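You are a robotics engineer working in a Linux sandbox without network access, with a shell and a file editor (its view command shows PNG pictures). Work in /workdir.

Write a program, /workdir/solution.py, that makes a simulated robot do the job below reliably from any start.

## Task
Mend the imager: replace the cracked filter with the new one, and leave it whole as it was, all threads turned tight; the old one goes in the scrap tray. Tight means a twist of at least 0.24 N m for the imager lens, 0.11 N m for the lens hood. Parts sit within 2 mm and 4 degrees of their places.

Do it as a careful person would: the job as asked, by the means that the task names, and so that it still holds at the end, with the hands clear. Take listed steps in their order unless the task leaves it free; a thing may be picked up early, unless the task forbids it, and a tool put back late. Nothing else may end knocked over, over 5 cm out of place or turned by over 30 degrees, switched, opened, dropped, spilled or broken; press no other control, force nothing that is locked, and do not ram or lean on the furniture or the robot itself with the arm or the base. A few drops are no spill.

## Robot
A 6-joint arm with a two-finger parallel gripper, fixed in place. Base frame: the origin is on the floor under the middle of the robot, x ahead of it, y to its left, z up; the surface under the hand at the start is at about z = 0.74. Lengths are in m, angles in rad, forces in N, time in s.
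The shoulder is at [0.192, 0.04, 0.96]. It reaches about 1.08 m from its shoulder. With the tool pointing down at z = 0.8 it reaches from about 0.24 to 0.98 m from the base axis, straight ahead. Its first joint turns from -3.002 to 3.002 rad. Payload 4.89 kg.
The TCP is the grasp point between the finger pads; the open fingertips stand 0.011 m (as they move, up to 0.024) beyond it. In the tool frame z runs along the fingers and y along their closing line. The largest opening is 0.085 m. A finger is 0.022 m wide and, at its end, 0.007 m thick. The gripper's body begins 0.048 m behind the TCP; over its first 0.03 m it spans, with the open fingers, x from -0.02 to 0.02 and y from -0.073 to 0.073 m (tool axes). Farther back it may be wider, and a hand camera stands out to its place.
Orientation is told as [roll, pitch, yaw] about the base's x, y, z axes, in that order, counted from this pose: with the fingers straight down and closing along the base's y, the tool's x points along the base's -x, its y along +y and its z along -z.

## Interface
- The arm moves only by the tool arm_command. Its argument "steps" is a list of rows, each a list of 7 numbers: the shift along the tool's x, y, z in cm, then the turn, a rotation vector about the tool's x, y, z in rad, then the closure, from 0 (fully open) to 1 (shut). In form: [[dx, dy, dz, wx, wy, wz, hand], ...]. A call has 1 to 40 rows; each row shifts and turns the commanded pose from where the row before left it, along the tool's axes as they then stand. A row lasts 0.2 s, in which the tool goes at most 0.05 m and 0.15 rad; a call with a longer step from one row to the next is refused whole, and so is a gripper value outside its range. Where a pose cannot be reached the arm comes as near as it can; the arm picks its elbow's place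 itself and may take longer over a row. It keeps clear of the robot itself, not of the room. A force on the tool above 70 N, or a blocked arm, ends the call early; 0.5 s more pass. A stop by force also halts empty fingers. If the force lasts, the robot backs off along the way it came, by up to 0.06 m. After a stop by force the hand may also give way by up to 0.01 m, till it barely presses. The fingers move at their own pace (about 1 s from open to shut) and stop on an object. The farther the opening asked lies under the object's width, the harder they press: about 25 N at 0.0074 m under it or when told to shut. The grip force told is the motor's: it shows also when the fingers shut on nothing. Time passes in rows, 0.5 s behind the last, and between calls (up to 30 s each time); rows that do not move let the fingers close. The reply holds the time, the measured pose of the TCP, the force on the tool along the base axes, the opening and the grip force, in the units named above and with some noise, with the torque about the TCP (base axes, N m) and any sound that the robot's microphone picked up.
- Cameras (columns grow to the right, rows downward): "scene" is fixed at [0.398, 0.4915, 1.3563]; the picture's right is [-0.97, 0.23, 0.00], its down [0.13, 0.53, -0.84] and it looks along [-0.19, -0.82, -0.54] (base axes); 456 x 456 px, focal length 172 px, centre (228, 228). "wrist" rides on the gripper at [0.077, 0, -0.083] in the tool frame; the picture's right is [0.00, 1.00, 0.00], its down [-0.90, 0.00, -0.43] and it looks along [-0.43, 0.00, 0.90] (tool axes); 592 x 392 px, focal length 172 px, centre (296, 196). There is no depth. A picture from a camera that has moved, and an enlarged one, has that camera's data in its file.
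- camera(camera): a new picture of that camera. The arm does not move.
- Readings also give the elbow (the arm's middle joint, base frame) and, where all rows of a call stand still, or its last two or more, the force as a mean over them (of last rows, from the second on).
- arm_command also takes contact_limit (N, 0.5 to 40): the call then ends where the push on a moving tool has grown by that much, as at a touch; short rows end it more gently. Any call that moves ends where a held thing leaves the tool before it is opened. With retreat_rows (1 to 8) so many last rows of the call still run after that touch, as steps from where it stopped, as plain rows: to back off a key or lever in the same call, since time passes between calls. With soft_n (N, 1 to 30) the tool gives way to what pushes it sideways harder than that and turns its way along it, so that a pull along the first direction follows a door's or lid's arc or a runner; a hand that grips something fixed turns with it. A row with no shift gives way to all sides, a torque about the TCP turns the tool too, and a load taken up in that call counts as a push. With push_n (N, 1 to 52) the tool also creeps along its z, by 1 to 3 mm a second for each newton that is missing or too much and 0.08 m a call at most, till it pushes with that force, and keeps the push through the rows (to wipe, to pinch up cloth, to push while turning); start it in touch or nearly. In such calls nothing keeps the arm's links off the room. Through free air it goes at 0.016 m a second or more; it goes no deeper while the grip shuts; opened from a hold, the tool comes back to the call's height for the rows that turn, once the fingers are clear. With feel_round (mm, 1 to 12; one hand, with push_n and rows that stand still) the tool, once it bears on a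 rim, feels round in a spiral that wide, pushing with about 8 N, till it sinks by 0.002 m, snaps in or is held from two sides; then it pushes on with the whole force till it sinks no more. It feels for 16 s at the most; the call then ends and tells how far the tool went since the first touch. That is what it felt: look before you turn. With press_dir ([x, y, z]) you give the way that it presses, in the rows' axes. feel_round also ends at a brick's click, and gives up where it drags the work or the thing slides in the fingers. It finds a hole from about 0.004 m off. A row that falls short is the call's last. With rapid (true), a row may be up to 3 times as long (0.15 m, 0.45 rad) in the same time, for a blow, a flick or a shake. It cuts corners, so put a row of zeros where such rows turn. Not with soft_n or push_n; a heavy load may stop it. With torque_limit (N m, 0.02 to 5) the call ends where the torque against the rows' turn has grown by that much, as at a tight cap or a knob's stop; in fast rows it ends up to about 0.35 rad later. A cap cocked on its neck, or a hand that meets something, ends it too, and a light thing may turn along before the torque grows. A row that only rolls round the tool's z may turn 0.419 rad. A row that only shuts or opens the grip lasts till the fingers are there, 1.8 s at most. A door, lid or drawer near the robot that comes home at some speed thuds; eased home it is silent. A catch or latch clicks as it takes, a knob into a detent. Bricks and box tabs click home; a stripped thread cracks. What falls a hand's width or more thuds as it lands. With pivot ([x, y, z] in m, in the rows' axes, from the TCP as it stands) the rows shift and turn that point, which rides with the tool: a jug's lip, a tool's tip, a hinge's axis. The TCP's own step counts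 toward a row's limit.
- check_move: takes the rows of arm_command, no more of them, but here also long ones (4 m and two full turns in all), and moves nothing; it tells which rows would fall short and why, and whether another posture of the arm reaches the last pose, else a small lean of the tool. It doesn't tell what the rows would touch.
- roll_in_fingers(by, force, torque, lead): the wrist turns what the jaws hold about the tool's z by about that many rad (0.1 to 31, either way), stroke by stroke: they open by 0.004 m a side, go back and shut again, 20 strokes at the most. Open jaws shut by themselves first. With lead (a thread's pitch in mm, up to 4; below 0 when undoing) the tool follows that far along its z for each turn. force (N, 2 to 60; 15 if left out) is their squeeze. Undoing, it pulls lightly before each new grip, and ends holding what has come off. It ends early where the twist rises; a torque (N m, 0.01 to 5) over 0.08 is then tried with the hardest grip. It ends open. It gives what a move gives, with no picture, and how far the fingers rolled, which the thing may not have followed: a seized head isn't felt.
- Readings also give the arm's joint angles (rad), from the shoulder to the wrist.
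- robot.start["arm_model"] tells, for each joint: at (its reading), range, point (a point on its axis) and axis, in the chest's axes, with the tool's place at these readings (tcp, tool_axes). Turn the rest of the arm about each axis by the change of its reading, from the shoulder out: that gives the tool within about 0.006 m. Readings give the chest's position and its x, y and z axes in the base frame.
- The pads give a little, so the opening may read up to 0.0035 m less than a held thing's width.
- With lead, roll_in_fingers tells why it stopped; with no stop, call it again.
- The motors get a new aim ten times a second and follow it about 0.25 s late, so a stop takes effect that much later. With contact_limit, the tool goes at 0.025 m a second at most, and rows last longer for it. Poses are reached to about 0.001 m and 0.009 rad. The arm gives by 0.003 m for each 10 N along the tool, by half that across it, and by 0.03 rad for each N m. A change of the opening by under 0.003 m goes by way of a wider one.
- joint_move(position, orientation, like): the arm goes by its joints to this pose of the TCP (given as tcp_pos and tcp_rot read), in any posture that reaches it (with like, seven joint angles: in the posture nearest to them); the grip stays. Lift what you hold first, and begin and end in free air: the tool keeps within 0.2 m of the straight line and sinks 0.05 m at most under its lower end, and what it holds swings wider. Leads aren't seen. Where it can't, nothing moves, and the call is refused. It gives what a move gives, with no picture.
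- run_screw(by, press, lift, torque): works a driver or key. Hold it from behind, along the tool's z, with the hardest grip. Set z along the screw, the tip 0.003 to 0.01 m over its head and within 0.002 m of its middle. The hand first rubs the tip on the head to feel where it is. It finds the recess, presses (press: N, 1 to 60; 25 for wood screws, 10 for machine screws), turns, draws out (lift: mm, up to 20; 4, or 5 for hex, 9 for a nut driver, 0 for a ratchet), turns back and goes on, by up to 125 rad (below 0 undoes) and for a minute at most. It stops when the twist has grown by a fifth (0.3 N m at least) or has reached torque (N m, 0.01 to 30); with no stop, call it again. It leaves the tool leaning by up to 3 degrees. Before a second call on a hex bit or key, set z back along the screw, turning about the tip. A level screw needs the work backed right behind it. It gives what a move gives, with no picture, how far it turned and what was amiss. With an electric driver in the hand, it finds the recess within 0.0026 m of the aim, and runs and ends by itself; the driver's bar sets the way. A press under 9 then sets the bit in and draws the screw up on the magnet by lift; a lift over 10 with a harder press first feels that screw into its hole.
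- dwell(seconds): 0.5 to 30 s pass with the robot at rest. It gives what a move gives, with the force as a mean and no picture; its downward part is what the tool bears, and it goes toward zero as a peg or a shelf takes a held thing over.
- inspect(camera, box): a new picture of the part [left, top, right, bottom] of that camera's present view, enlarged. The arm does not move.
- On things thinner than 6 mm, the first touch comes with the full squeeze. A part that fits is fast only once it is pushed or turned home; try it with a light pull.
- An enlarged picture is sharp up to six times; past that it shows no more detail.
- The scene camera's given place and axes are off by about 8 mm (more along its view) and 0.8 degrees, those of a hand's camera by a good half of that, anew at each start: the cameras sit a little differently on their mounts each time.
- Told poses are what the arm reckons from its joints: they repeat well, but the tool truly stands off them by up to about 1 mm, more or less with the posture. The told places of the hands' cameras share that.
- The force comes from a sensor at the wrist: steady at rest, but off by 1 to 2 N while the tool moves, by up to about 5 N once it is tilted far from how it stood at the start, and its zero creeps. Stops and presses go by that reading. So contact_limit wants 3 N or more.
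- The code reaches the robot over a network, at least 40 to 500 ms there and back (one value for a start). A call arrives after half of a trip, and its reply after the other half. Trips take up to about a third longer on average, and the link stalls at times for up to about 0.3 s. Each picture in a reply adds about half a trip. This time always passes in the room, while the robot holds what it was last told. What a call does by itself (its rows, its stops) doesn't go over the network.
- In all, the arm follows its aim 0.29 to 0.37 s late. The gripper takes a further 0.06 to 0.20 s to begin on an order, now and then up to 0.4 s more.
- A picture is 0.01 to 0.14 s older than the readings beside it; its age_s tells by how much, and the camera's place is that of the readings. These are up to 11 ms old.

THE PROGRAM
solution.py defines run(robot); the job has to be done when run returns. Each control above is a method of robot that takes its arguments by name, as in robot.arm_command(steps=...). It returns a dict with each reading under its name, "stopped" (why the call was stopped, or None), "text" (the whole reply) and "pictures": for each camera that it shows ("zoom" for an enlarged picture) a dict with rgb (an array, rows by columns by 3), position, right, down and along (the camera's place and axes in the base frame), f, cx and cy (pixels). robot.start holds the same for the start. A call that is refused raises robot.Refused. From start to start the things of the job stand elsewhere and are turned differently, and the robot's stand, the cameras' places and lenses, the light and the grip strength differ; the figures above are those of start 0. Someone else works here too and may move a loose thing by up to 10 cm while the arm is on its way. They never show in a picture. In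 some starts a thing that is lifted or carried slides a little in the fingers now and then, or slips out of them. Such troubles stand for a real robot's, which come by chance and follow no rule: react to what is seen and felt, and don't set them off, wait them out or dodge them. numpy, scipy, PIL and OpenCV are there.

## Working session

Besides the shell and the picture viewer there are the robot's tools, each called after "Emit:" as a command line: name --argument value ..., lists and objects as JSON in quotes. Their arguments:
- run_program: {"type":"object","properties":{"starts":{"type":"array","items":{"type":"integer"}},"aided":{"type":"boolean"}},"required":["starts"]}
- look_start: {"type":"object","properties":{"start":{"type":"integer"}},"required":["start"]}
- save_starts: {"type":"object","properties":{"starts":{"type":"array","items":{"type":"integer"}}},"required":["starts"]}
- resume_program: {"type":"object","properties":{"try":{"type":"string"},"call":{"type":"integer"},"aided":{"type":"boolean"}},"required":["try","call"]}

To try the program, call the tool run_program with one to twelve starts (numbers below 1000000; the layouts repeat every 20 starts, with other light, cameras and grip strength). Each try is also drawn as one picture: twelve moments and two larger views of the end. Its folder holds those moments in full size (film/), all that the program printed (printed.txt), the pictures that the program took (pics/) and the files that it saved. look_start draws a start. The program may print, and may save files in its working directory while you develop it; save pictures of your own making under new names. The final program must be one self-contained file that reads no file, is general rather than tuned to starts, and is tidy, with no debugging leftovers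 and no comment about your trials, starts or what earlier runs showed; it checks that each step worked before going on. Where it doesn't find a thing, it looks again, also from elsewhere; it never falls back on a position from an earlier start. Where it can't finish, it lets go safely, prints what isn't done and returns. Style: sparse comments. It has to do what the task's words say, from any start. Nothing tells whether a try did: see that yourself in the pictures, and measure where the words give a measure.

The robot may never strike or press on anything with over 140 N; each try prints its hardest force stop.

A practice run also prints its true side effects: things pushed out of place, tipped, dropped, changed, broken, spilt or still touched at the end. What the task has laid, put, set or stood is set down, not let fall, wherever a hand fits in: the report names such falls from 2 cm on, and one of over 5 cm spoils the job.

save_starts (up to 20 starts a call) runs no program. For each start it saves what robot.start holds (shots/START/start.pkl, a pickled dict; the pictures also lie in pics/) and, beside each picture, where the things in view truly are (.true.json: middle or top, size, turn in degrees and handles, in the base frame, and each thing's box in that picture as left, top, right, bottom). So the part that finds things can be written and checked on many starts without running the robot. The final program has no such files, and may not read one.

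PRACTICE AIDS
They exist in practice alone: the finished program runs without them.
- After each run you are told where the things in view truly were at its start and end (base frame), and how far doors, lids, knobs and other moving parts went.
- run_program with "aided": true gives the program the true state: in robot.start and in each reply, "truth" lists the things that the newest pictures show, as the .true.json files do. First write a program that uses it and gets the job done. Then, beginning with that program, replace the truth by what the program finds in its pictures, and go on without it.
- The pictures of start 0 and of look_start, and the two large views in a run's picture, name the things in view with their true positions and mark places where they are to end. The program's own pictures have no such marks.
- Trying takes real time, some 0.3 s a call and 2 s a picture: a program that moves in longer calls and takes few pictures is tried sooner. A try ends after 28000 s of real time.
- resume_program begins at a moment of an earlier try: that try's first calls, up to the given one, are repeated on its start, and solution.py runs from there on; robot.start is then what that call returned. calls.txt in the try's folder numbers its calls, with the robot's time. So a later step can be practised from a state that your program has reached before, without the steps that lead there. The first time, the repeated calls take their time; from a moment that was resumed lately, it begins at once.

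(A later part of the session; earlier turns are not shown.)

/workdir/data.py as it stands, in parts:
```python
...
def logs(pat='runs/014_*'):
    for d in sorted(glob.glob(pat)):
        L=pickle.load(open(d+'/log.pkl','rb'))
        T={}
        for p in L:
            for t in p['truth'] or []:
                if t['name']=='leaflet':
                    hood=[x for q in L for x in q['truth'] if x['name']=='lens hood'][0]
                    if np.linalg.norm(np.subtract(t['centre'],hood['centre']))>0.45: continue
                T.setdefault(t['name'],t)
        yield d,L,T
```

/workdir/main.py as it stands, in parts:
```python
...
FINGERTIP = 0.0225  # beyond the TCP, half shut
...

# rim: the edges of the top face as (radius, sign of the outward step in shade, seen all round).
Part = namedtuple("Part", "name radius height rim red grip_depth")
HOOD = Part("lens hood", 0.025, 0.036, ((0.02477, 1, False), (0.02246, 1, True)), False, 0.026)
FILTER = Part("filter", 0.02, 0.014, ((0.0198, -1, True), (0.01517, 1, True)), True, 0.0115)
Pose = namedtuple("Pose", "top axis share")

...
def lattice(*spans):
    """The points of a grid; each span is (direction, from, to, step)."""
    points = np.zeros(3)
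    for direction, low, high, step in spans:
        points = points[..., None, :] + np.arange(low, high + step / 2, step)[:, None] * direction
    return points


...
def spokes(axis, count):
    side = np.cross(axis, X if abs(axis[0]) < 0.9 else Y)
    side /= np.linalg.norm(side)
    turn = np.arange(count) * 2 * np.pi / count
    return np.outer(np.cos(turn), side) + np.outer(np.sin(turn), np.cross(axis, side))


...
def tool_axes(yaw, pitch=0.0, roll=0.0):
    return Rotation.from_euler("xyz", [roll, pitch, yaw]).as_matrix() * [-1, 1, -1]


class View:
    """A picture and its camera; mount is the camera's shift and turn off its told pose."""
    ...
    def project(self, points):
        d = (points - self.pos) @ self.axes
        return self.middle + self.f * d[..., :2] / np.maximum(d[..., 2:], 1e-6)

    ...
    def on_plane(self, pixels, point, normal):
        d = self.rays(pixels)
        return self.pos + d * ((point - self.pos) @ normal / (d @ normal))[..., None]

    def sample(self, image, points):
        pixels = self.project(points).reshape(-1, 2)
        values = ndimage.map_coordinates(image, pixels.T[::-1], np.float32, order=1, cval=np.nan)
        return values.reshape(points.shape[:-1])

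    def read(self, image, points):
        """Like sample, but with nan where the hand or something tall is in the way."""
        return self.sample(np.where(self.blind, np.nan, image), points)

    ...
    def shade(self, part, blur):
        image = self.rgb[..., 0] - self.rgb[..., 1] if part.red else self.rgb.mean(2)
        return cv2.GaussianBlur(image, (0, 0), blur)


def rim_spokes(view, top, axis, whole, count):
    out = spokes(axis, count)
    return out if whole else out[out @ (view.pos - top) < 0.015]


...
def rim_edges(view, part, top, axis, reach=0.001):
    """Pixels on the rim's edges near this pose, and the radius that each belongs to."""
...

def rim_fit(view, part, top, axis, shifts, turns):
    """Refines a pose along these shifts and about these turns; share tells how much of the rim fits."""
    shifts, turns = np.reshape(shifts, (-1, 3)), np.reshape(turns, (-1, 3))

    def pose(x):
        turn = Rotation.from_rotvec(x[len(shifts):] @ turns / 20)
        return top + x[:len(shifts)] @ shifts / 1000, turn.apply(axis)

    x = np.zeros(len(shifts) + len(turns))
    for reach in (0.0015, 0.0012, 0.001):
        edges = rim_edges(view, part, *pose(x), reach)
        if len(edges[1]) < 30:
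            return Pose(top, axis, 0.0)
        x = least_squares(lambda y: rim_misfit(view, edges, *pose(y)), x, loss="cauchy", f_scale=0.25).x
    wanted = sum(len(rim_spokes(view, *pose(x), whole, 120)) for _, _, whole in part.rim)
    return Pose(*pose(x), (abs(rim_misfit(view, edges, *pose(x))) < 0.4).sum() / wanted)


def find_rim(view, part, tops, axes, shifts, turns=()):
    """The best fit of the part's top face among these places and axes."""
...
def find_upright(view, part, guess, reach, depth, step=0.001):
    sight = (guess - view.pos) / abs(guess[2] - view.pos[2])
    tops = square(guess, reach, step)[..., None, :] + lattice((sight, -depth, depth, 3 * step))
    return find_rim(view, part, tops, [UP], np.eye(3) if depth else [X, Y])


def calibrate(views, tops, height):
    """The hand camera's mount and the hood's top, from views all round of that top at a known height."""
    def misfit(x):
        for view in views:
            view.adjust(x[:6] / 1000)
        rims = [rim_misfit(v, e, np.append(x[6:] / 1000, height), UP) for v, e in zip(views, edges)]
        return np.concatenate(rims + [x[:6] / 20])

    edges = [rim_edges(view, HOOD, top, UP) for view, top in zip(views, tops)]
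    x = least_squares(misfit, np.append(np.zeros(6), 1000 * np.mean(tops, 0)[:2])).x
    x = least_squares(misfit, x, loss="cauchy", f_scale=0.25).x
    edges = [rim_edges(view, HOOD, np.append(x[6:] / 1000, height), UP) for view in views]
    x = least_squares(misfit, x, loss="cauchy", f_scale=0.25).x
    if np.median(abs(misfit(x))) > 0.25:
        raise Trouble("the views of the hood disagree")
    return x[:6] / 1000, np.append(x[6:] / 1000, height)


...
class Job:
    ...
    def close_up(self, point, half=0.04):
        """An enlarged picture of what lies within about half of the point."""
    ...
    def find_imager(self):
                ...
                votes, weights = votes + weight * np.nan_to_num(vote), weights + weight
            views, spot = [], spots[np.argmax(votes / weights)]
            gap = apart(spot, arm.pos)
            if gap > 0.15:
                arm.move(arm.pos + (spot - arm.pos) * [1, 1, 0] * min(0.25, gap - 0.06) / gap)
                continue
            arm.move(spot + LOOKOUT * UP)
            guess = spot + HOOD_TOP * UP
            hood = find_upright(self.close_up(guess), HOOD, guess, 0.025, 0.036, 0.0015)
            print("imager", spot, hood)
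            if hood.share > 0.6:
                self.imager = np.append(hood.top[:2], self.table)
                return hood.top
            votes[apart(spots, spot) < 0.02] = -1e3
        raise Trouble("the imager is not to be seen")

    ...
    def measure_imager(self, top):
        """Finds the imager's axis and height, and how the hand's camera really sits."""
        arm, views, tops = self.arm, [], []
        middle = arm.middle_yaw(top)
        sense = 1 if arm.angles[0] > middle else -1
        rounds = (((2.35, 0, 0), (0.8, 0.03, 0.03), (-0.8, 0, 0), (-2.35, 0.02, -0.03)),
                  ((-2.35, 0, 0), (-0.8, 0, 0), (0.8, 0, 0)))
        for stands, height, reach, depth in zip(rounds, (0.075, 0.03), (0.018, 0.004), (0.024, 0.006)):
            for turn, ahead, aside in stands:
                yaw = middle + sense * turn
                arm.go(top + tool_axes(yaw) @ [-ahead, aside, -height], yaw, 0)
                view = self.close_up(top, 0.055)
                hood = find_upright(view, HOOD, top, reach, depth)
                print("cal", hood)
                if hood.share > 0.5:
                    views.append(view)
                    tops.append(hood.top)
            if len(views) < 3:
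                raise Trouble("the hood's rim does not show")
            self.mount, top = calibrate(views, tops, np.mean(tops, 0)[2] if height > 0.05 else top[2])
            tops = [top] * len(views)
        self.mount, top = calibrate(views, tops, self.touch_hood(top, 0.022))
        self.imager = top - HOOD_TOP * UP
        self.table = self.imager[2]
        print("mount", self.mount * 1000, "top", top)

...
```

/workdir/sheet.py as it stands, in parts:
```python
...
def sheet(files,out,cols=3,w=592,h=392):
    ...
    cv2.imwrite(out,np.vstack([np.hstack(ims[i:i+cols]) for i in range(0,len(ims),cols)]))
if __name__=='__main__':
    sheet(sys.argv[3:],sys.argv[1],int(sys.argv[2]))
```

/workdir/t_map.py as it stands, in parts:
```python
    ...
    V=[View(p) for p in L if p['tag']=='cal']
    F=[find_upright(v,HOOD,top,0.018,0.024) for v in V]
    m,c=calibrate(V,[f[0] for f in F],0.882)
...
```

```bash
cd /workdir && cat > pl.py <<'E'
import sys,re
for d in sys.argv[1:]:
    t=open(d+'/printed.txt').read()
    t=re.sub(r'Pose\(top=array\(|\), axis=array\(|np.float64\(|array\(','',t).replace('), share=',' ')
    t=re.sub(r'(\d\.\d{4})\d+',r'\1',t)
    t=t.replace('the force on the tool changed by as much as was asked; the commanded pose now lies on the row\'s line, as far along as the tool got','touch')
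    t=re.sub(r' +',' ',t)
    print('\n'.join(l[:230] for l in t.split('\n') if not l.startswith(('tcp_','contact_f','mean f','wrist_t','gripper_w','grasp_f','joint a','elbow','chest','joints allow')) and not re.fullmatch(r' \[\d+\] \w+ t=[\d.]+',l)))
E
python3 pl.py runs/015_start24 | head -75
```

```text
 [3] scene t=1.9 new filter [0.527, 0.711, 0.747] tilt 0; imager lens [0.444, 0.635, 0.832] tilt 0; lens hood [0.444, 0.635, 0.864] tilt 0; cracked filter [0.444, 0.635, 0.861] tilt 0;
 [12] wrist t=11.8 scrap tray [0.434, 0.81, 0.753] tilt 0;
imager [0.44 0.632 0.74 ] [0.4537, 0.6301, 0.8718][0., 0., 1.] 0.9786))
cal [0.4341, 0.6376, 0.8715][0., 0., 1.] 0.9946))
cal [0.4468, 0.6447, 0.8714][0., 0., 1.] 0.9576))
cal [0.4536, 0.6315, 0.8715][0., 0., 1.] 1.0))
cal [0.441 , 0.6248, 0.8716][0., 0., 1.] 1.0))
cal [0.4436, 0.635 , 0.8716][0., 0., 1.] 0.9144))
cal [0.4437, 0.6344, 0.8715][0., 0., 1.] 0.9358))
cal [0.4441, 0.6342, 0.8715][0., 0., 1.] 0.9197))
 [51] t=66.3 arm_command stopped: stopped in row 8: touch F=[0.4, 0.7, 1.2] p=[0.4438, 0.6344, 0.9048] w=0.0404
mount [ 4.4736 -3.7692 -13.9602 2.1436 -6.0531 -0.5206] top [0.4439 0.6346 0.8823]
things {'tray': [0.4349, 0.8086, 0.7443]), 'new filter': [0.5279, 0.7096, 0.7543])} mat [92.6091 89.432 84.5717]
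roll t: 143.4
fingers rolled: -14.486
strokes: 6
 [57] t=177.0 roll_in_fingers stopped: it has come off its thread and is still held F=[0.4, 0.5, -0.5] p=[0.4448, 0.6352, 0.8887] w=0.0501
roll t: 177.0
fingers rolled: -6.283
strokes: 3
stopped: it has come off its thread and is still held
 [59] zoom t=178.0 lens hood [0.444, 0.635, 0.872] tilt 1;
load lens hood [-0.0029, 0.0003, -0.0005][-0.0316, -0. , -0.9995] 0.8010)) 0.0501
free [[0.4679, 0.4786, 0.7403])] 0.0898
 [63] wrist t=184.0 lens hood [0.379, 0.457, 0.913] tilt 1;
free [[0.4679, 0.4746, 0.7403])] 0.0803
 [66] zoom t=187.3 lens hood [0.469, 0.476, 0.787] tilt 2;
load lens hood [-0.0012, 0.0005, -0.001 ][-0.0049, -0. , -1. ] 0.7688)) 0.0501
 [68] zoom t=189.6 lens hood [0.468, 0.475, 0.77] tilt 1;
load lens hood [-0.0019, 0.0005, -0.0008][-0.0087, -0. , -1. ] 0.7688)) 0.0501
 [70] t=193.3 arm_command stopped: stopped in row 6: touch F=[-0.1, 0.3, 0.1] p=[0.4702, 0.4757, 0.7756] w=0.0501
 [71] zoom t=193.3 lens hood [0.469, 0.476, 0.759] tilt 1;
load lens hood [-0.0006, 0.0001, -0.0012][ 0.0108, 0. , -0.9999] 0.8823)) 0.0501
lower [0.0017 0.0008 0.0005] [-0.1, 0.3, 0.1] stopped in row 6: touch
 [77] zoom t=201.3 lens hood [0.469, 0.475, 0.758] tilt 0;
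examine old filter [0.4439 0.6346 0.8683] [0.4441, 0.6347, 0.8685][0., 0., 1.] 1.0))
load filter [0.0001, 0.0005, 0.0108][ 0.0134, 0. , -0.9999] 0.9583)) 0.0396
 [84] wrist t=211.2 cracked filter [0.351, 0.776, 0.912] tilt 0;
tray [0.4339 0.8106 0.7443]
 [87] zoom t=215.0 cracked filter [0.434, 0.811, 0.778] tilt 1;
load filter [0.0004, 0.0006, 0.0108][ 0.0113, 0. , -0.9999] 0.8458)) 0.0396
 [89] zoom t=217.2 cracked filter [0.434, 0.811, 0.762] tilt 1;
load filter [0. , 0.0004, 0.0109][ 0.0134, 0. , -0.9999] 0.85)) 0.0396
 [91] t=220.7 arm_command stopped: stopped in row 6: touch F=[0.7, 0.5, 0.4] p=[0.4333, 0.8108, 0.7688] w=0.0396
 [92] zoom t=220.7 cracked filter [0.434, 0.811, 0.751] tilt 0;
load filter [0.0001, 0.0002, 0.011 ][ 0.0297, 0. , -0.9996] 0.9041)) 0.0396
lower [-0.0003 -0.0001 -0.0005] [0.7, 0.5, 0.4] stopped in row 6: touch
examine new filter [0.5279 0.7096 0.7543] [0.5271, 0.7102, 0.7547][0., 0., 1.] 0.9958))
load filter [-0.0005, -0.0002, 0.0113][ 0.0138, -0. , -0.9999] 0.9958)) 0.04
 [105] zoom t=240.0 new filter [0.444, 0.634, 0.895] tilt 1;
load filter [-0.0003, -0. , 0.0116][ 0.0138, -0. , -0.9999] 0.95)) 0.04
 [107] zoom t=242.1 new filter [0.443, 0.635, 0.878] tilt 1;
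load filter [-0.0005, 0.0002, 0.0111][ 0.0124, -0. , -0.9999] 1.0)) 0.04
 [109] t=246.1 arm_command stopped: stopped in row 9: touch F=[-0.2, 0.5, 0.7] p=[0.4442, 0.6345, 0.8794] w=0.04
 [110] zoom t=246.1 new filter [0.444, 0.635, 0.861] tilt 1;
load filter [-0.0002, 0.0001, 0.0112][ 0.0208, 0. , -0.9998] 0.9708)) 0.04
lower [ 0.0003 -0.0001 -0.0001] [-0.2, 0.5, 0.7] stopped in row 9: touch
 [113] zoom t=248.8 new filter [0.444, 0.635, 0.861] tilt 0;
seated [ 0.0003 -0.0007 0.0006] [0.4442, 0.634 , 0.8689][-0.0031, -0.0002, 1. ] 1.0))
examine hood [0.4696 0.4755 0.7768] [0.4697, 0.4751, 0.7761][0., 0., 1.] 0.9893))
 [121] zoom t=260.0 lens hood [0.47, 0.475, 0.758] tilt 0;
load lens hood [ 0.0003, -0.0001, -0.0024][ 0.0054, 0. , -1. ] 0.9251)) 0.0497
 [125] zoom t=266.0 lens hood [0.443, 0.635, 0.912] tilt 0;
load lens hood [ 0.0023, -0.0001, -0.0034][ 0.0543, 0. , -0.9985] 0.7540)) 0.0497
 [127] zoom t=268.3 lens hood [0.445, 0.635, 0.896] tilt 3;
load lens hood [ 0.0002, 0.0002, -0.0023][ 0.0057, -0. , -1. ] 0.9037)) 0.0497
 [129] t=273.6 arm_command stopped: stopped in row 15: touch F=[0.5, 0.4, 0.3] p=[0.4444, 0.6354, 0.8817] w=0.0497
 [130] zoom t=273.6 lens hood [0.444, 0.635, 0.866] tilt 0;
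load lens hood [ 0.0023, 0.0002, -0.003 ][ 0.058 , 0. , -0.9983] 0.7754)) 0.0497
lower [-0.0007 -0.0012 0.0001] [0.5, 0.4, 0.3] stopped in row 15: touch
 [134] t=358.4 roll_in_fingers stopped: the twist at the wrist rose to the torque asked for F=[0.5, 0.6, -0.3] p=[0.4439, 0.6351, 0.8805] w=0.0736
roll t: 358.4
fingers rolled: 17.715
strokes: 8
stopped: the twist at the wrist rose to the torque asked for
```

View /workdir/runs/015_start24/film.png

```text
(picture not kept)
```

```bash
cd /workdir && cat > t_hand.py <<'E'
from main import *; import pickle,sys,re; from sheet import sheet
np.set_printoptions(precision=4,suppress=True,linewidth=200)
def load(d):
    L=pickle.load(open(d+'/log.pkl','rb'))
    m=np.array([float(x) for x in re.findall(r'mount \[(.*?)\]',open(d+'/printed.txt').read())[-1].split()])/1000
    return L,m
if __name__=='__main__':
  d=sys.argv[1]; L,m=load(d); ims=[]
  for p in L:
    if p['kind']!='zoom' or abs(p['w']-0.0495)>0.002: continue
    v=View(p,m); R=tool_axes(*p['rot'][::-1]); x,y,z=R.T; part=HOOD
    usual=np.array(p['tcp'])+(FINGERTIP-part.grip_depth)*z
    tops = usual + lattice((x, -0.014, 0.014, 0.001), (z, -0.006, 0.018, 0.001))
    axes = [np.sin(tilt) * x - np.cos(tilt) * z for tilt in np.linspace(-0.48, 0.48, 13)]
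    pose=find_rim(v,part,tops,axes,[x,y,z],[y])
    print(p['n'],(pose.top-p['tcp'])@R,pose.axis@R,pose.share)
    im=np.clip((v.rgb[...,::-1]/255)**0.55*255,0,255).astype(np.uint8).copy()
    for r in part.rim:
        for q in v.project(pose.top+r[0]*spokes(pose.axis,60)): cv2.circle(im,tuple(np.round(q).astype(int)),0,(0,255,0),-1)
    for q in rim_edges(v,part,pose.top,pose.axis)[0]: cv2.circle(im,tuple(np.round(q).astype(int)),0,(0,0,255),-1)
    cv2.putText(im,str(p['n']),(100,30),0,0.7,(0,255,255),2)
    ims.append(im[:,90:500])
  sheet(ims,'v/a.png',4,480,460)
E
python3 t_hand.py runs/015_start24
```

```text
59 [-0.0029  0.0003 -0.0005] [-0.0316 -0.     -0.9995] 0.8010752688172043
66 [-0.0012  0.0005 -0.001 ] [-0.0049 -0.     -1.    ] 0.7688172043010753
68 [-0.0019  0.0005 -0.0008] [-0.0087 -0.     -1.    ] 0.7688172043010753
71 [-0.0006  0.0001 -0.0012] [ 0.0108  0.     -0.9999] 0.8823529411764706
121 [ 0.0003 -0.0001 -0.0024] [ 0.0054 -0.     -1.    ] 0.9251336898395722
125 [ 0.0023 -0.0001 -0.0034] [ 0.0543 -0.     -0.9985] 0.7540106951871658
127 [ 0.0002  0.0002 -0.0023] [ 0.0057 -0.     -1.    ] 0.9037433155080213
130 [ 0.0023  0.0002 -0.003 ] [ 0.058   0.     -0.9983] 0.7754010695187166
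```

View /workdir/v/a.png

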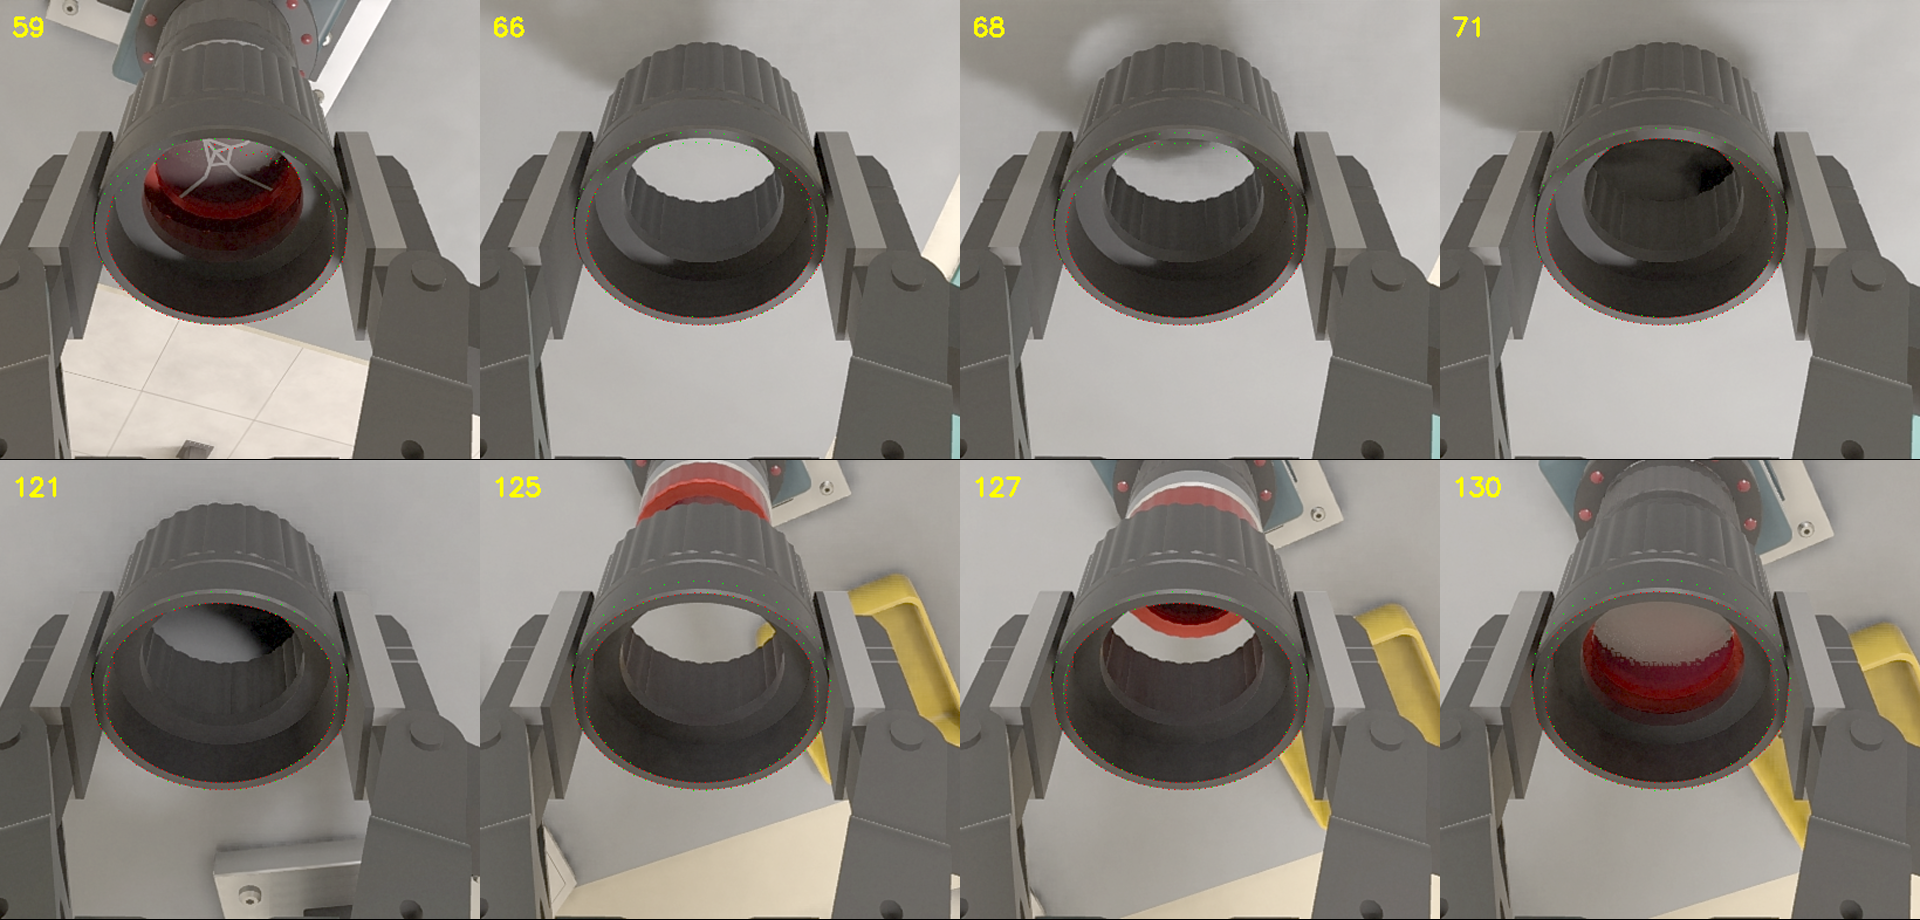

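```bash
cd /workdir && cat > t_un.py <<'E'
from t_hand import *
L,m=load('runs/015_start24'); ims=[]
for n,part,dep,r0 in ((121,HOOD,0.036,0.024),(127,HOOD,0.036,0.024),(105,FILTER,0.014,0.02),(87,FILTER,0.014,0.02)):
    p=[p for p in L if p['n']==n][0]
    v=View(p,m); R=tool_axes(*p['rot'][::-1]); x,y,z=R.T
    usual=np.array(p['tcp'])+(FINGERTIP-part.grip_depth)*z
    pose=find_rim(v,part,usual+lattice((x,-0.003,0.003,0.001),(z,-0.003,0.003,0.001)),[-z],[x,y,z])
    print(n,(pose.top-p['tcp'])@R,pose.share)
    t=np.linspace(-np.pi/2,np.pi/2,600); out=np.outer(np.cos(t),x)+np.outer(np.sin(t),y)
    rr=np.linspace(r0-0.004,r0+0.004,161)
    P=pose.top+dep*z+out[None]*rr[:,None,None]
    im=np.dstack([np.nan_to_num(v.sample(v.rgb[...,k],P)) for k in (2,1,0)]); im=np.clip((im/255)**0.6*255,0,255).astype(np.uint8)
    im[::20,::8]=(0,255,0); im[80,::4]=(0,255,255); ims.append(im)
    if part.red: ims.append(v.rgb[...,::-1].astype(np.uint8))
sheet(ims,'v/a.png',2,750,400)
E
python3 t_un.py
```

```text
121 [ 0.0005 -0.0001 -0.0026] 0.8823529411764706
127 [ 0.0004  0.0002 -0.0026] 0.8770053475935828
105 [ 0.0001 -0.      0.011 ] 0.8708333333333333
87 [0.0008 0.0006 0.0103] 0.8083333333333333
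```

View /workdir/v/a.png

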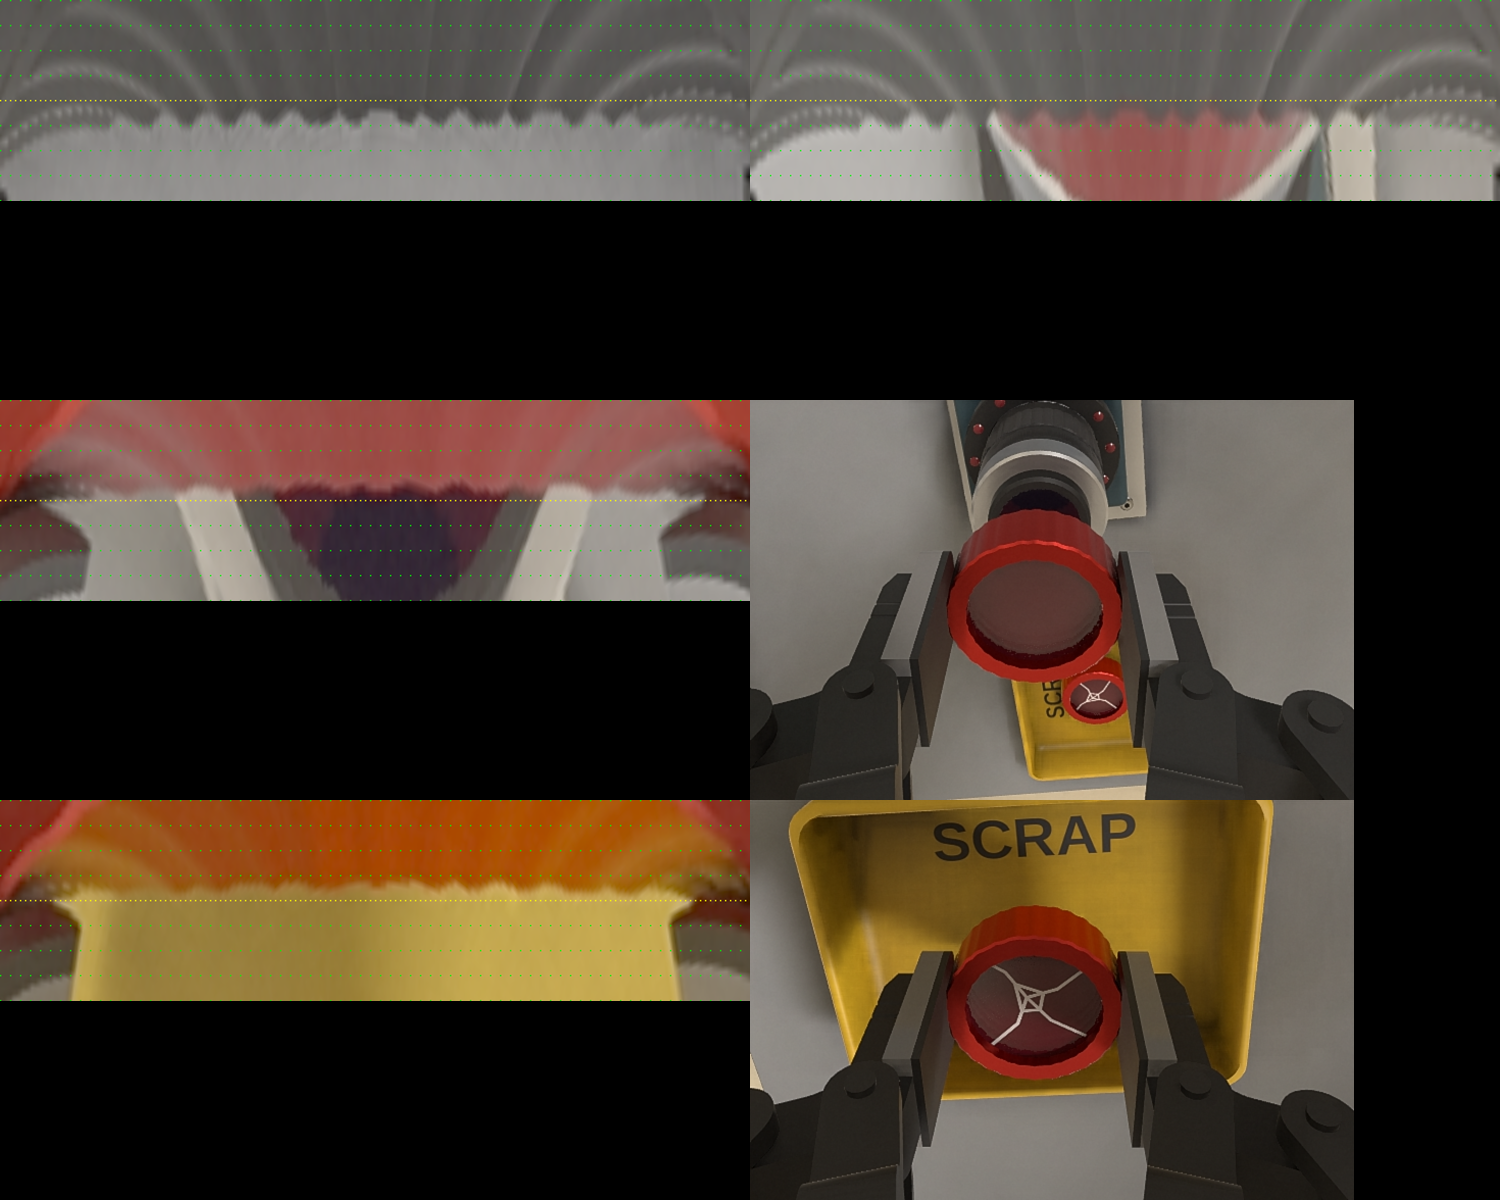

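```bash
cd /workdir && python3 - <<'E'
s=open('main.py').read()
a=s.index('# rim: the edges'); b=s.index('Pose = namedtuple')
s=s[:a]+'''# A round edge of a part: how far under its top, how the shade steps outward (0: either way), on which side it shows.
Edge = namedtuple("Edge", "radius depth sign side")
Part = namedtuple("Part", "name radius height grip_depth red edges")
HOOD = Part("lens hood", 0.025, 0.036, 0.026, False, (
    Edge(0.02477, 0, 1, "far"), Edge(0.02246, 0, 1, "far"), Edge(0.02246, 0, 0, "near"), Edge(0.0248, 0.036, 1, "near")))
HOOD_RIM = HOOD._replace(edges=HOOD.edges[:3])
FILTER = Part("filter", 0.02, 0.014, 0.0115, True, (
    Edge(0.0198, 0, -1, "far"), Edge(0.01517, 0, 1, "all"), Edge(0.0197, 0.014, -1, "near")))
'''+s[b:]
a=s.index('def rim_spokes'); b=s.index('def rim_fit')
s=s[:a]+'''def rim_spokes(view, top, axis, edge, count):
    out = spokes(axis, count)
    facing = out @ (view.pos - top)
    return {"far": out[facing < 0.02], "near": out[facing > 0.035], "all": out}[edge.side]


def rim_scores(view, part, tops, axis):
    pixel = np.linalg.norm(tops.mean(0) - view.pos) / view.f
    image, gap = view.shade(part, max(0.8, 0.0004 / pixel)), max(0.0011, 1.2 * pixel)
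    steps = []
    for edge in part.edges:
        out, middles = rim_spokes(view, tops.mean(0), axis, edge, 36), tops[:, None] - edge.depth * axis
        inner, outer = (view.sample(image, middles + out * (edge.radius + k)) for k in (-gap, gap))
        step = np.tanh((outer - inner) / (30.0 if part.red else 3.0 + 0.3 * np.minimum(inner, outer)))
        steps.append(edge.sign * step if edge.sign else abs(step))
    return np.nan_to_num(np.hstack(steps)).mean(1)


def rim_edges(view, part, top, axis, reach=0.001):
    """Rows of (column, row, radius, depth): where the part's edges show near this pose."""
    image, offsets, rows = view.shade(part, 0.9), np.linspace(-reach, reach, 41), []
    for edge in part.edges:
        out, middle = rim_spokes(view, top, axis, edge, 120), top - edge.depth * axis
        profile = view.sample(image, middle + out[:, None] * (edge.radius + offsets)[:, None])
        slope = np.nan_to_num(ndimage.gaussian_filter1d(profile, 1.5, axis=1, order=1))
        slope = (edge.sign * slope).clip(0) if edge.sign else abs(slope)
        k = slope.argmax(1)
        good = (k > 1) & (k < 39) & (slope.sum(1) > (12 if part.red else 4))
        weight = (slope - 0.6 * slope.max(1, keepdims=True)).clip(0) * (abs(np.arange(41) - k[:, None]) <= 6)
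        found = edge.radius + weight[good] @ offsets / weight[good].sum(1)
        pixels = view.project(middle + out[good] * found[:, None])
        rows.append(np.hstack([pixels, np.tile(edge[:2], (len(pixels), 1))]))
    return np.concatenate(rows)


def rim_misfit(view, edges, top, axis):
    """In mm."""
    middles = top - edges[:, 3:] * axis
    return 1000 * (np.linalg.norm(view.on_plane(edges[:, :2], middles, axis) - middles, axis=1) - edges[:, 2])


'''+s[b:]
s=s.replace("if len(edges[1]) < 30:","if len(edges) < 30:")
s=s.replace("wanted = sum(len(rim_spokes(view, *pose(x), whole, 120)) for _, _, whole in part.rim)","wanted = sum(len(rim_spokes(view, *pose(x), edge, 120)) for edge in part.edges)")
s=s.replace("rim_edges(view, HOOD, ","rim_edges(view, HOOD_RIM, ").replace("self.close_up(guess), HOOD,","self.close_up(guess), HOOD_RIM,").replace("find_upright(view, HOOD, top, reach","find_upright(view, HOOD_RIM, top, reach")
open('main.py','w').write(s)
t=open('t_hand.py').read()
t=t.replace("abs(p['w']-0.0495)>0.002","min(abs(p['w']-0.0495),abs(p['w']-0.0395))>0.002").replace("part=HOOD","part=HOOD if p['w']>0.045 else FILTER").replace("part.rim","part.edges").replace("pose.top+r[0]*","pose.top-r[1]*pose.axis+r[0]*").replace("pose.axis)[0]:","pose.axis)[:,:2]:")
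open('t_hand.py','w').write(t)
E
python3 t_hand.py runs/015_start24; sed -i 's/find_upright(v,HOOD,/find_upright(v,HOOD_RIM,/' t_map.py; python3 t_map.py | grep -v '^things\|^free'; cat main.py dev.py > solution.py
```

```text
59 [-0.0022  0.0003 -0.0008] [-0.023   0.     -0.9997] 0.8169642857142857
66 [-0.0004  0.0005 -0.0012] [ 0.0138 -0.     -0.9999] 0.9336283185840708
68 [-0.001   0.0006 -0.0011] [ 0.0132 -0.     -0.9999] 0.9210526315789473
71 [-0.0007  0.0001 -0.0011] [ 0.0104  0.     -0.9999] 0.9247787610619469
80 [-0.0002  0.0005  0.011 ] [ 0.0078  0.     -1.    ] 0.9827586206896551
87 [0.0002 0.0006 0.0109] [ 0.0091 -0.     -1.    ] 0.9525862068965517
89 [0.0001 0.0004 0.0107] [ 0.0061  0.     -1.    ] 0.9439655172413793
92 [0.0003 0.0002 0.0107] [ 0.0142 -0.     -0.9999] 0.9353448275862069
100 [-0.0005 -0.0002  0.0112] [ 0.003  0.    -1.   ] 0.9914163090128756
105 [-0.0002 -0.      0.0114] [ 0.0016 -0.     -1.    ] 0.944206008583691
107 [-0.0005  0.0002  0.0109] [ 0.002  0.    -1.   ] 0.9957081545064378
110 [-0.0005  0.0001  0.0114] [ 0.0134  0.     -0.9999] 0.978448275862069
121 [ 0.0005 -0.0001 -0.0026] [ 0.0017  0.     -1.    ] 0.9241071428571429
125 [ 0.0007 -0.0001 -0.0031] [ 0.0036  0.     -1.    ] 0.827433628318584
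127 [ 0.0004  0.0002 -0.0025] [ 0.0021 -0.     -1.    ] 0.9247787610619469
130 [ 0.0005  0.0002 -0.0025] [ 0.0105 -0.     -0.9999] 0.8185840707964602
20 [0.994 0.918 0.984 0.989 0.928 0.967] tray [-0.002 -0.002] new [array([-0.002, -0.002])] hood 3 1.5 0.5 0.4
21 [0.995 0.956 0.962 0.94  0.984 0.984] tray [0.001 0.   ] new [array([-0.   , -0.001])] hood 4 1.3 0.5 0.4
24 [0.967 0.94  0.923 0.94  0.944 0.984] tray [-0.    -0.001] new [array([0.001, 0.002])] hood 4 1.3 0.5 0.4
25 [0.995 0.973 0.973 0.89  0.984 0.973] tray [-0.    -0.001] new [array([0.01 , 0.004])] hood 1 1.5 0.5 0.4
26 [0.989 0.923 0.973 0.902 0.896 0.956] tray [ 0.001 -0.002] new [array([-0.   , -0.001])] hood 3 1.4 0.5 0.4
30 [0.983 0.94  0.967 0.945 0.923 0.962] tray [-0.001  0.001] new [array([0.001, 0.003])] hood 4 1.4 0.5 0.4
31 [0.89  0.902 0.978 0.901 0.945 0.989] tray [0.001 0.001] new [array([ 0.001, -0.001])] hood 2 1.5 0.6 0.4
32 [0.934 0.94  0.973 0.918 0.995 0.962] tray [0.002 0.001] new [array([0.   , 0.001])] hood 4 1.5 0.5 0.4
33 [0.995 0.951 0.956 0.923 0.956 0.978] tray [0.001 0.   ] new [array([-0.001, -0.001])] hood 4 1.4 0.5 0.4
37 [0.967 0.924 0.967 0.862 0.917 1.   ] tray [ 0.002 -0.001] new [array([-0.001, -0.001])] hood 2 1.5 0.5 0.4
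```

Emit:
run_program --starts '[0,1,2,3,5,6,7,8,9,10,11,12]' --aided true

```text
start 0: the program ran to its end; ended at 383 s after 172 calls; force stops 0; side effects: none; picture: runs/016_start0/film.png
truly, at the start (base frame, m): new filter middle [0.237, -0.527, 0.747], turned 93.0 degrees; lamp ring middle [0.485, -0.544, 0.803], turned 180.0 degrees; imager lens middle [0.485, -0.544, 0.832], turned 180.0 degrees; lens hood middle [0.485, -0.544, 0.864], turned 180.0 degrees; scrap tray inside top [0.66, -0.534, 0.744], turned 0.0 degrees; brown mailer left inner wall middle [0.093, -0.488, 0.741], turned to 0.0 degrees (shut 90.0, open 0.0); loan battery middle [0.183, -0.614, 0.753], turned -92.0 degrees; brown mailer left wall top middle [0.065, -0.488, 0.741], turned to -0.0 degrees (shut 90.0, open 0.0); brown mailer left outer wall middle [0.037, -0.488, 0.741], turned to -0.0 degrees (shut 90.0, open 0.0)
truly, at the end (base frame, m): new filter middle [0.485, -0.544, 0.861], turned 89.0 degrees; lamp ring middle [0.485, -0.544, 0.803], turned 180.0 degrees; imager lens middle [0.485, -0.544, 0.832], turned 180.0 degrees; lens hood middle [0.485, -0.544, 0.864], turned 170.0 degrees; cracked filter middle [0.661, -0.534, 0.751], turned -162.0 degrees; scrap tray inside top [0.66, -0.534, 0.744], turned 0.0 degrees; scrap tray middle [0.66, -0.534, 0.753], turned 180.0 degrees; leaflet middle [0.56, -0.872, 0.873], turned -165.0 degrees
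truly, parts that move: brown mailer left inner wall turns from 90 (shut) to 0 (open) degrees: 0 at the start, 0 to 0 on the way, 0 at the end; brown mailer left wall top turns from 90 (shut) to 0 (open) degrees: -0 at the start, -0 to -0 on the way, -0 at the end; brown mailer left outer wall turns from 90 (shut) to 0 (open) degrees: -0 at the start, -0 to -0 on the way, -0 at the end; brown mailer left front ear turns from 90 (shut) to 0 (open) degrees: -0 at the start, -0 to -0 on the way, -0 at the end; brown mailer left back ear turns from 90 (shut) to 0 (open) degrees: 0 at the start, 0 to 0 on the way, 0 at the end; brown mailer front wall turns from 90 (shut) to 0 (open) degrees: 0 at the start, 0 to 0 on the way, 0 at the end; brown mailer back wall turns from 90 (shut) to 0 (open) degrees: -0 at the start, -0 to -0 on the way, -0 at the end
]), axis=array([-0.0558, -0.    , -0.9984]), share=np.float64(0.6622807017543859)) 0.0493
lower [-0.0007  0.0027  0.0034] [0.4, 0.4, -0.2] stopped in row 13: the force on the tool changed by as much as was asked; the commanded pose now lies on the row's line, as far along as the tool got
  [149] t=275.9 arm_command stopped: stopped in row 3: it sank and bears again, or is held from two sides; the commanded pose is now the measured one F=[1.2, -0.3, 0.2] p=[0.4844, -0.5422, 0.8803] w=0.0493
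  [150] zoom t=275.9 lens hood [0.485, -0.544, 0.866] tilt 0;
load lens hood Pose(top=array([-0.0016, -0.0003, -0.0028]), axis=array([-0.0294, -0.    , -0.9996]), share=np.float64(0.6637168141592921)) 0.0493
felt -0.0010800551304965822 t: 275.9
tcp_pos: [0.4844, -0.5422, 0.8803]
tcp_rot: [-0.005, 0.01, 1.628]
contact_force: [1.2, -0.3, 0.2]
mean force: [0.73, 1.54, 6.4]
wrist_torque: [-0.03, 0.02, 0.01]
gripper_width: 0.0493
grasp_force: 24.8
joint angles: [-1.103, 0.578, 0.0, 1.513, 2.103, 1.571, -2.731]
elbow: [0.171, -0.204, 1.3159]
joints allow a turn about the tool's z of: [5.76, -0.175]
the tool went since the first touch: [0.0, 0.0002, 0.0]
chest position: [-0.0, 0.0001, 0.9601]
chest axes: [[1.0, 0.0, 0.0], [0.0, 1.0, 0.0], [0.0, 0.0, 1.0]]
stopped in row 3: it sank and bears again, or is held from two sides; the commanded pose is now the measured one
  [154] t=357.9 roll_in_fingers stopped: the twist at the wrist rose to the torque asked for F=[0.1, -0.3, -0.4] p=[0.4846, -0.5441, 0.88] w=0.0733
roll t: 357.9
tcp_pos: [0.4846, -0.5441, 0.88]
tcp_rot: [0.002, 0.0, -1.531]
contact_force: [0.1, -0.3, -0.4]
mean force: [-0.12, -0.36, -0.63]
wrist_torque: [0.05, 0.01, -0.01]
gripper_width: 0.0733
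grasp_force: 0.1
joint angles: [-1.103, 0.586, 0.0, 1.496, 2.084, 1.569, 0.428]
elbow: [0.1719, -0.207, 1.3141]
chest position: [-0.0, 0.0001, 0.9601]
chest axes: [[1.0, 0.0, 0.0], [0.0, 1.0, 0.0], [0.0, 0.0, 1.0]]
fingers rolled: 18.378
strokes: 8
stopped: the twist at the wrist rose to the torque asked for
twist -0.127 0.17
twist -0.149 0.18000000000000002
twist -0.177 0.17
twist -0.197 0.17
twist -0.23 0.2
twist -0.25 0.18000000000000002
twist -0.274 0.21000000000000002
twist -0.298 0.28
twist -0.325 0.33
  [170] t=380.3 arm_command stopped: stopped in row 5: the force on the tool changed by as much as was asked; the commanded pose now lies on the row's line, as far along as the tool got F=[-0.2, -0.1, 0.1] p=[0.4853, -0.543, 0.9042] w=0.0397
over -0.00019999999999997797

start 1: the program ran to its end; ended at 263 s after 99 calls; force stops 0; side effects: ir cracked is still touched; picture: runs/016_start1/film.png
truly, at the start (base frame, m): new filter middle [0.351, 0.449, 0.747], turned -72.0 degrees; lamp ring middle [0.444, 0.635, 0.803], turned -90.0 degrees; imager lens middle [0.444, 0.635, 0.832], turned -90.0 degrees; lens hood middle [0.444, 0.635, 0.864], turned -90.0 degrees; brown mailer left lid wing middle [0.542, 0.172, 0.741], turned to 0.0 degrees (shut 90.0, open 0.0); brown mailer left back ear middle [0.463, 0.18, 0.741], turned to 0.0 degrees (shut 90.0, open 0.0); loan battery middle [0.514, 0.333, 0.753], turned -2.0 degrees; brown mailer left wall top middle [0.388, 0.215, 0.741], turned to -0.0 degrees (shut 90.0, open 0.0); brown mailer left outer wall middle [0.388, 0.187, 0.741], turned to -0.0 degrees (shut 90.0, open 0.0); brown mailer lid middle [0.541, 0.065, 0.741], turned to -0.0 degrees (shut 90.0, open 0.0);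 brown mailer left inner wall middle [0.388, 0.243, 0.741], turned to 0.0 degrees (shut 90.0, open 0.0); brown mailer back wall middle [0.465, 0.065, 0.741], turned to -0.0 degrees (shut 90.0, open 0.0); brown mailer tuck flap middle [0.614, 0.065, 0.741], turned to -0.0 degrees (shut 90.0, open 0.0); brown mailer middle [0.388, 0.065, 0.741], turned -90.0 degrees; brown mailer left front ear middle [0.313, 0.18, 0.741], turned to -0.0 degrees (shut 90.0, open 0.0); leaflet middle [0.803, 0.065, 0.873], turned -90.0 degrees
truly, at the end (base frame, m): new filter middle [0.351, 0.449, 0.747], turned -72.0 degrees; lamp ring middle [0.444, 0.635, 0.803], turned -90.0 degrees; imager lens middle [0.444, 0.635, 0.832], turned -90.0 degrees; lens hood middle [0.584, 0.604, 0.758], turned -148.0 degrees; cracked filter middle [0.39, 0.831, 0.951], turned -92.0 degrees; scrap tray inside top [0.434, 0.81, 0.744], turned 90.0 degrees; scrap tray middle [0.434, 0.81, 0.753], turned -90.0 degrees; leaflet middle [0.745, 0.77, 0.873], turned -75.0 degrees
truly, parts that move: brown mailer left lid wing turns from 90 (shut) to 0 (open) degrees: 0 at the start, 0 to 0 on the way, 0 at the end; brown mailer left back ear turns from 90 (shut) to 0 (open) degrees: 0 at the start, 0 to 0 on the way, 0 at the end; brown mailer left wall top turns from 90 (shut) to 0 (open) degrees: -0 at the start, -0 to -0 on the way, -0 at the end; brown mailer left outer wall turns from 90 (shut) to 0 (open) degrees: -0 at the start, -0 to -0 on the way, -0 at the end; brown mailer lid turns from 90 (shut) to 0 (open) degrees: -0 at the start, -0 to -0 on the way, -0 at the end; brown mailer left inner wall turns from 90 (shut) to 0 (open) degrees: 0 at the start, 0 to 0 on the way, 0 at the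 end; brown mailer back wall turns from 90 (shut) to 0 (open) degrees: -0 at the start, -0 to -0 on the way, -0 at the end; brown mailer tuck flap turns from 90 (shut) to 0 (open) degrees: -0 at the start, -0 to -0 on the way, -0 at the end
: it has come off its thread and is still held F=[-0.4, 0.2, -0.4] p=[0.4437, 0.6349, 0.8875] w=0.05
roll t: 202.6
tcp_pos: [0.4437, 0.6349, 0.8875]
tcp_rot: [-0.007, -0.01, -2.751]
contact_force: [-0.4, 0.2, -0.4]
wrist_torque: [-0.03, -0.11, -0.03]
gripper_width: 0.05
grasp_force: 20.7
joint angles: [0.841, 0.693, 0.0, 1.292, 1.977, 1.559, -2.691]
elbow: [0.236, 0.2069, 1.2869]
chest position: [-0.0, 0.0, 0.9601]
chest axes: [[1.0, 0.0, 0.0], [0.0, 1.0, 0.0], [0.0, 0.0, 1.0]]
fingers rolled: -3.142
strokes: 2
stopped: it has come off its thread and is still held
  [66] zoom t=203.9 lens hood [0.444, 0.635, 0.871] tilt 1;
load lens hood Pose(top=array([-0.0092,  0.0007,  0.0033]), axis=array([-0.1447,  0.    , -0.9895]), share=np.float64(0.5482456140350878)) 0.05
free [array([0.5842, 0.6027, 0.7402])] 0.11063453348751465
  [70] wrist t=212.4 lens hood [0.533, 0.676, 0.914] tilt 0;
free [array([0.5842, 0.6027, 0.7402])] 0.08438009243891595
  [73] zoom t=216.9 lens hood [0.59, 0.597, 0.79] tilt 7;
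load lens hood Pose(top=array([ 0.0005, -0.0003, -0.0019]), axis=array([-0.0044, -0.    , -1.    ]), share=np.float64(0.9017857142857143)) 0.05
  [75] zoom t=220.2 lens hood [0.584, 0.602, 0.769] tilt 1;
load lens hood Pose(top=array([ 0.0005,  0.0001, -0.0019]), axis=array([-0.0058, -0.    , -1.    ]), share=np.float64(0.9241071428571429)) 0.05
  [77] t=224.9 arm_command stopped: stopped in row 7: the force on the tool changed by as much as was asked; the commanded pose now lies on the row's line, as far along as the tool got F=[-0.2, 0.2, 0.3] p=[0.5842, 0.6041, 0.7743] w=0.05
  [78] zoom t=224.9 lens hood [0.584, 0.604, 0.758] tilt 0;
load lens hood Pose(top=array([ 0.0006, -0.0001, -0.0015]), axis=array([-0.0073, -0.    , -1.    ]), share=np.float64(0.9553571428571429)) 0.05
lower [ 0.0004  0.001  -0.0004] [-0.2, 0.2, 0.3] stopped in row 7: the force on the tool changed by as much as was asked; the commanded pose now lies on the row's line, as far along as the tool got
  [84] zoom t=235.4
examine old filter [0.4442 0.6347 0.8682] Pose(top=array([0.4442, 0.6348, 0.8682]), axis=array([0., 0., 1.]), share=np.float64(1.0))
  [87] zoom t=241.0
load filter Pose(top=array([0.0004, 0.0001, 0.0108]), axis=array([ 0.0045,  0.    , -1.    ]), share=np.float64(1.0)) 0.0394
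scrap_old_filter: the arm fell short of its aim
scrap_old_filter: the arm fell short of its aim
scrap_old_filter: the arm fell short of its aim
Not done: scrap_old_filter: the arm fell short of its aim

start 2: the program ran to its end; ended at 374 s after 162 calls; force stops 0; side effects: none; picture: runs/016_start2/film.png
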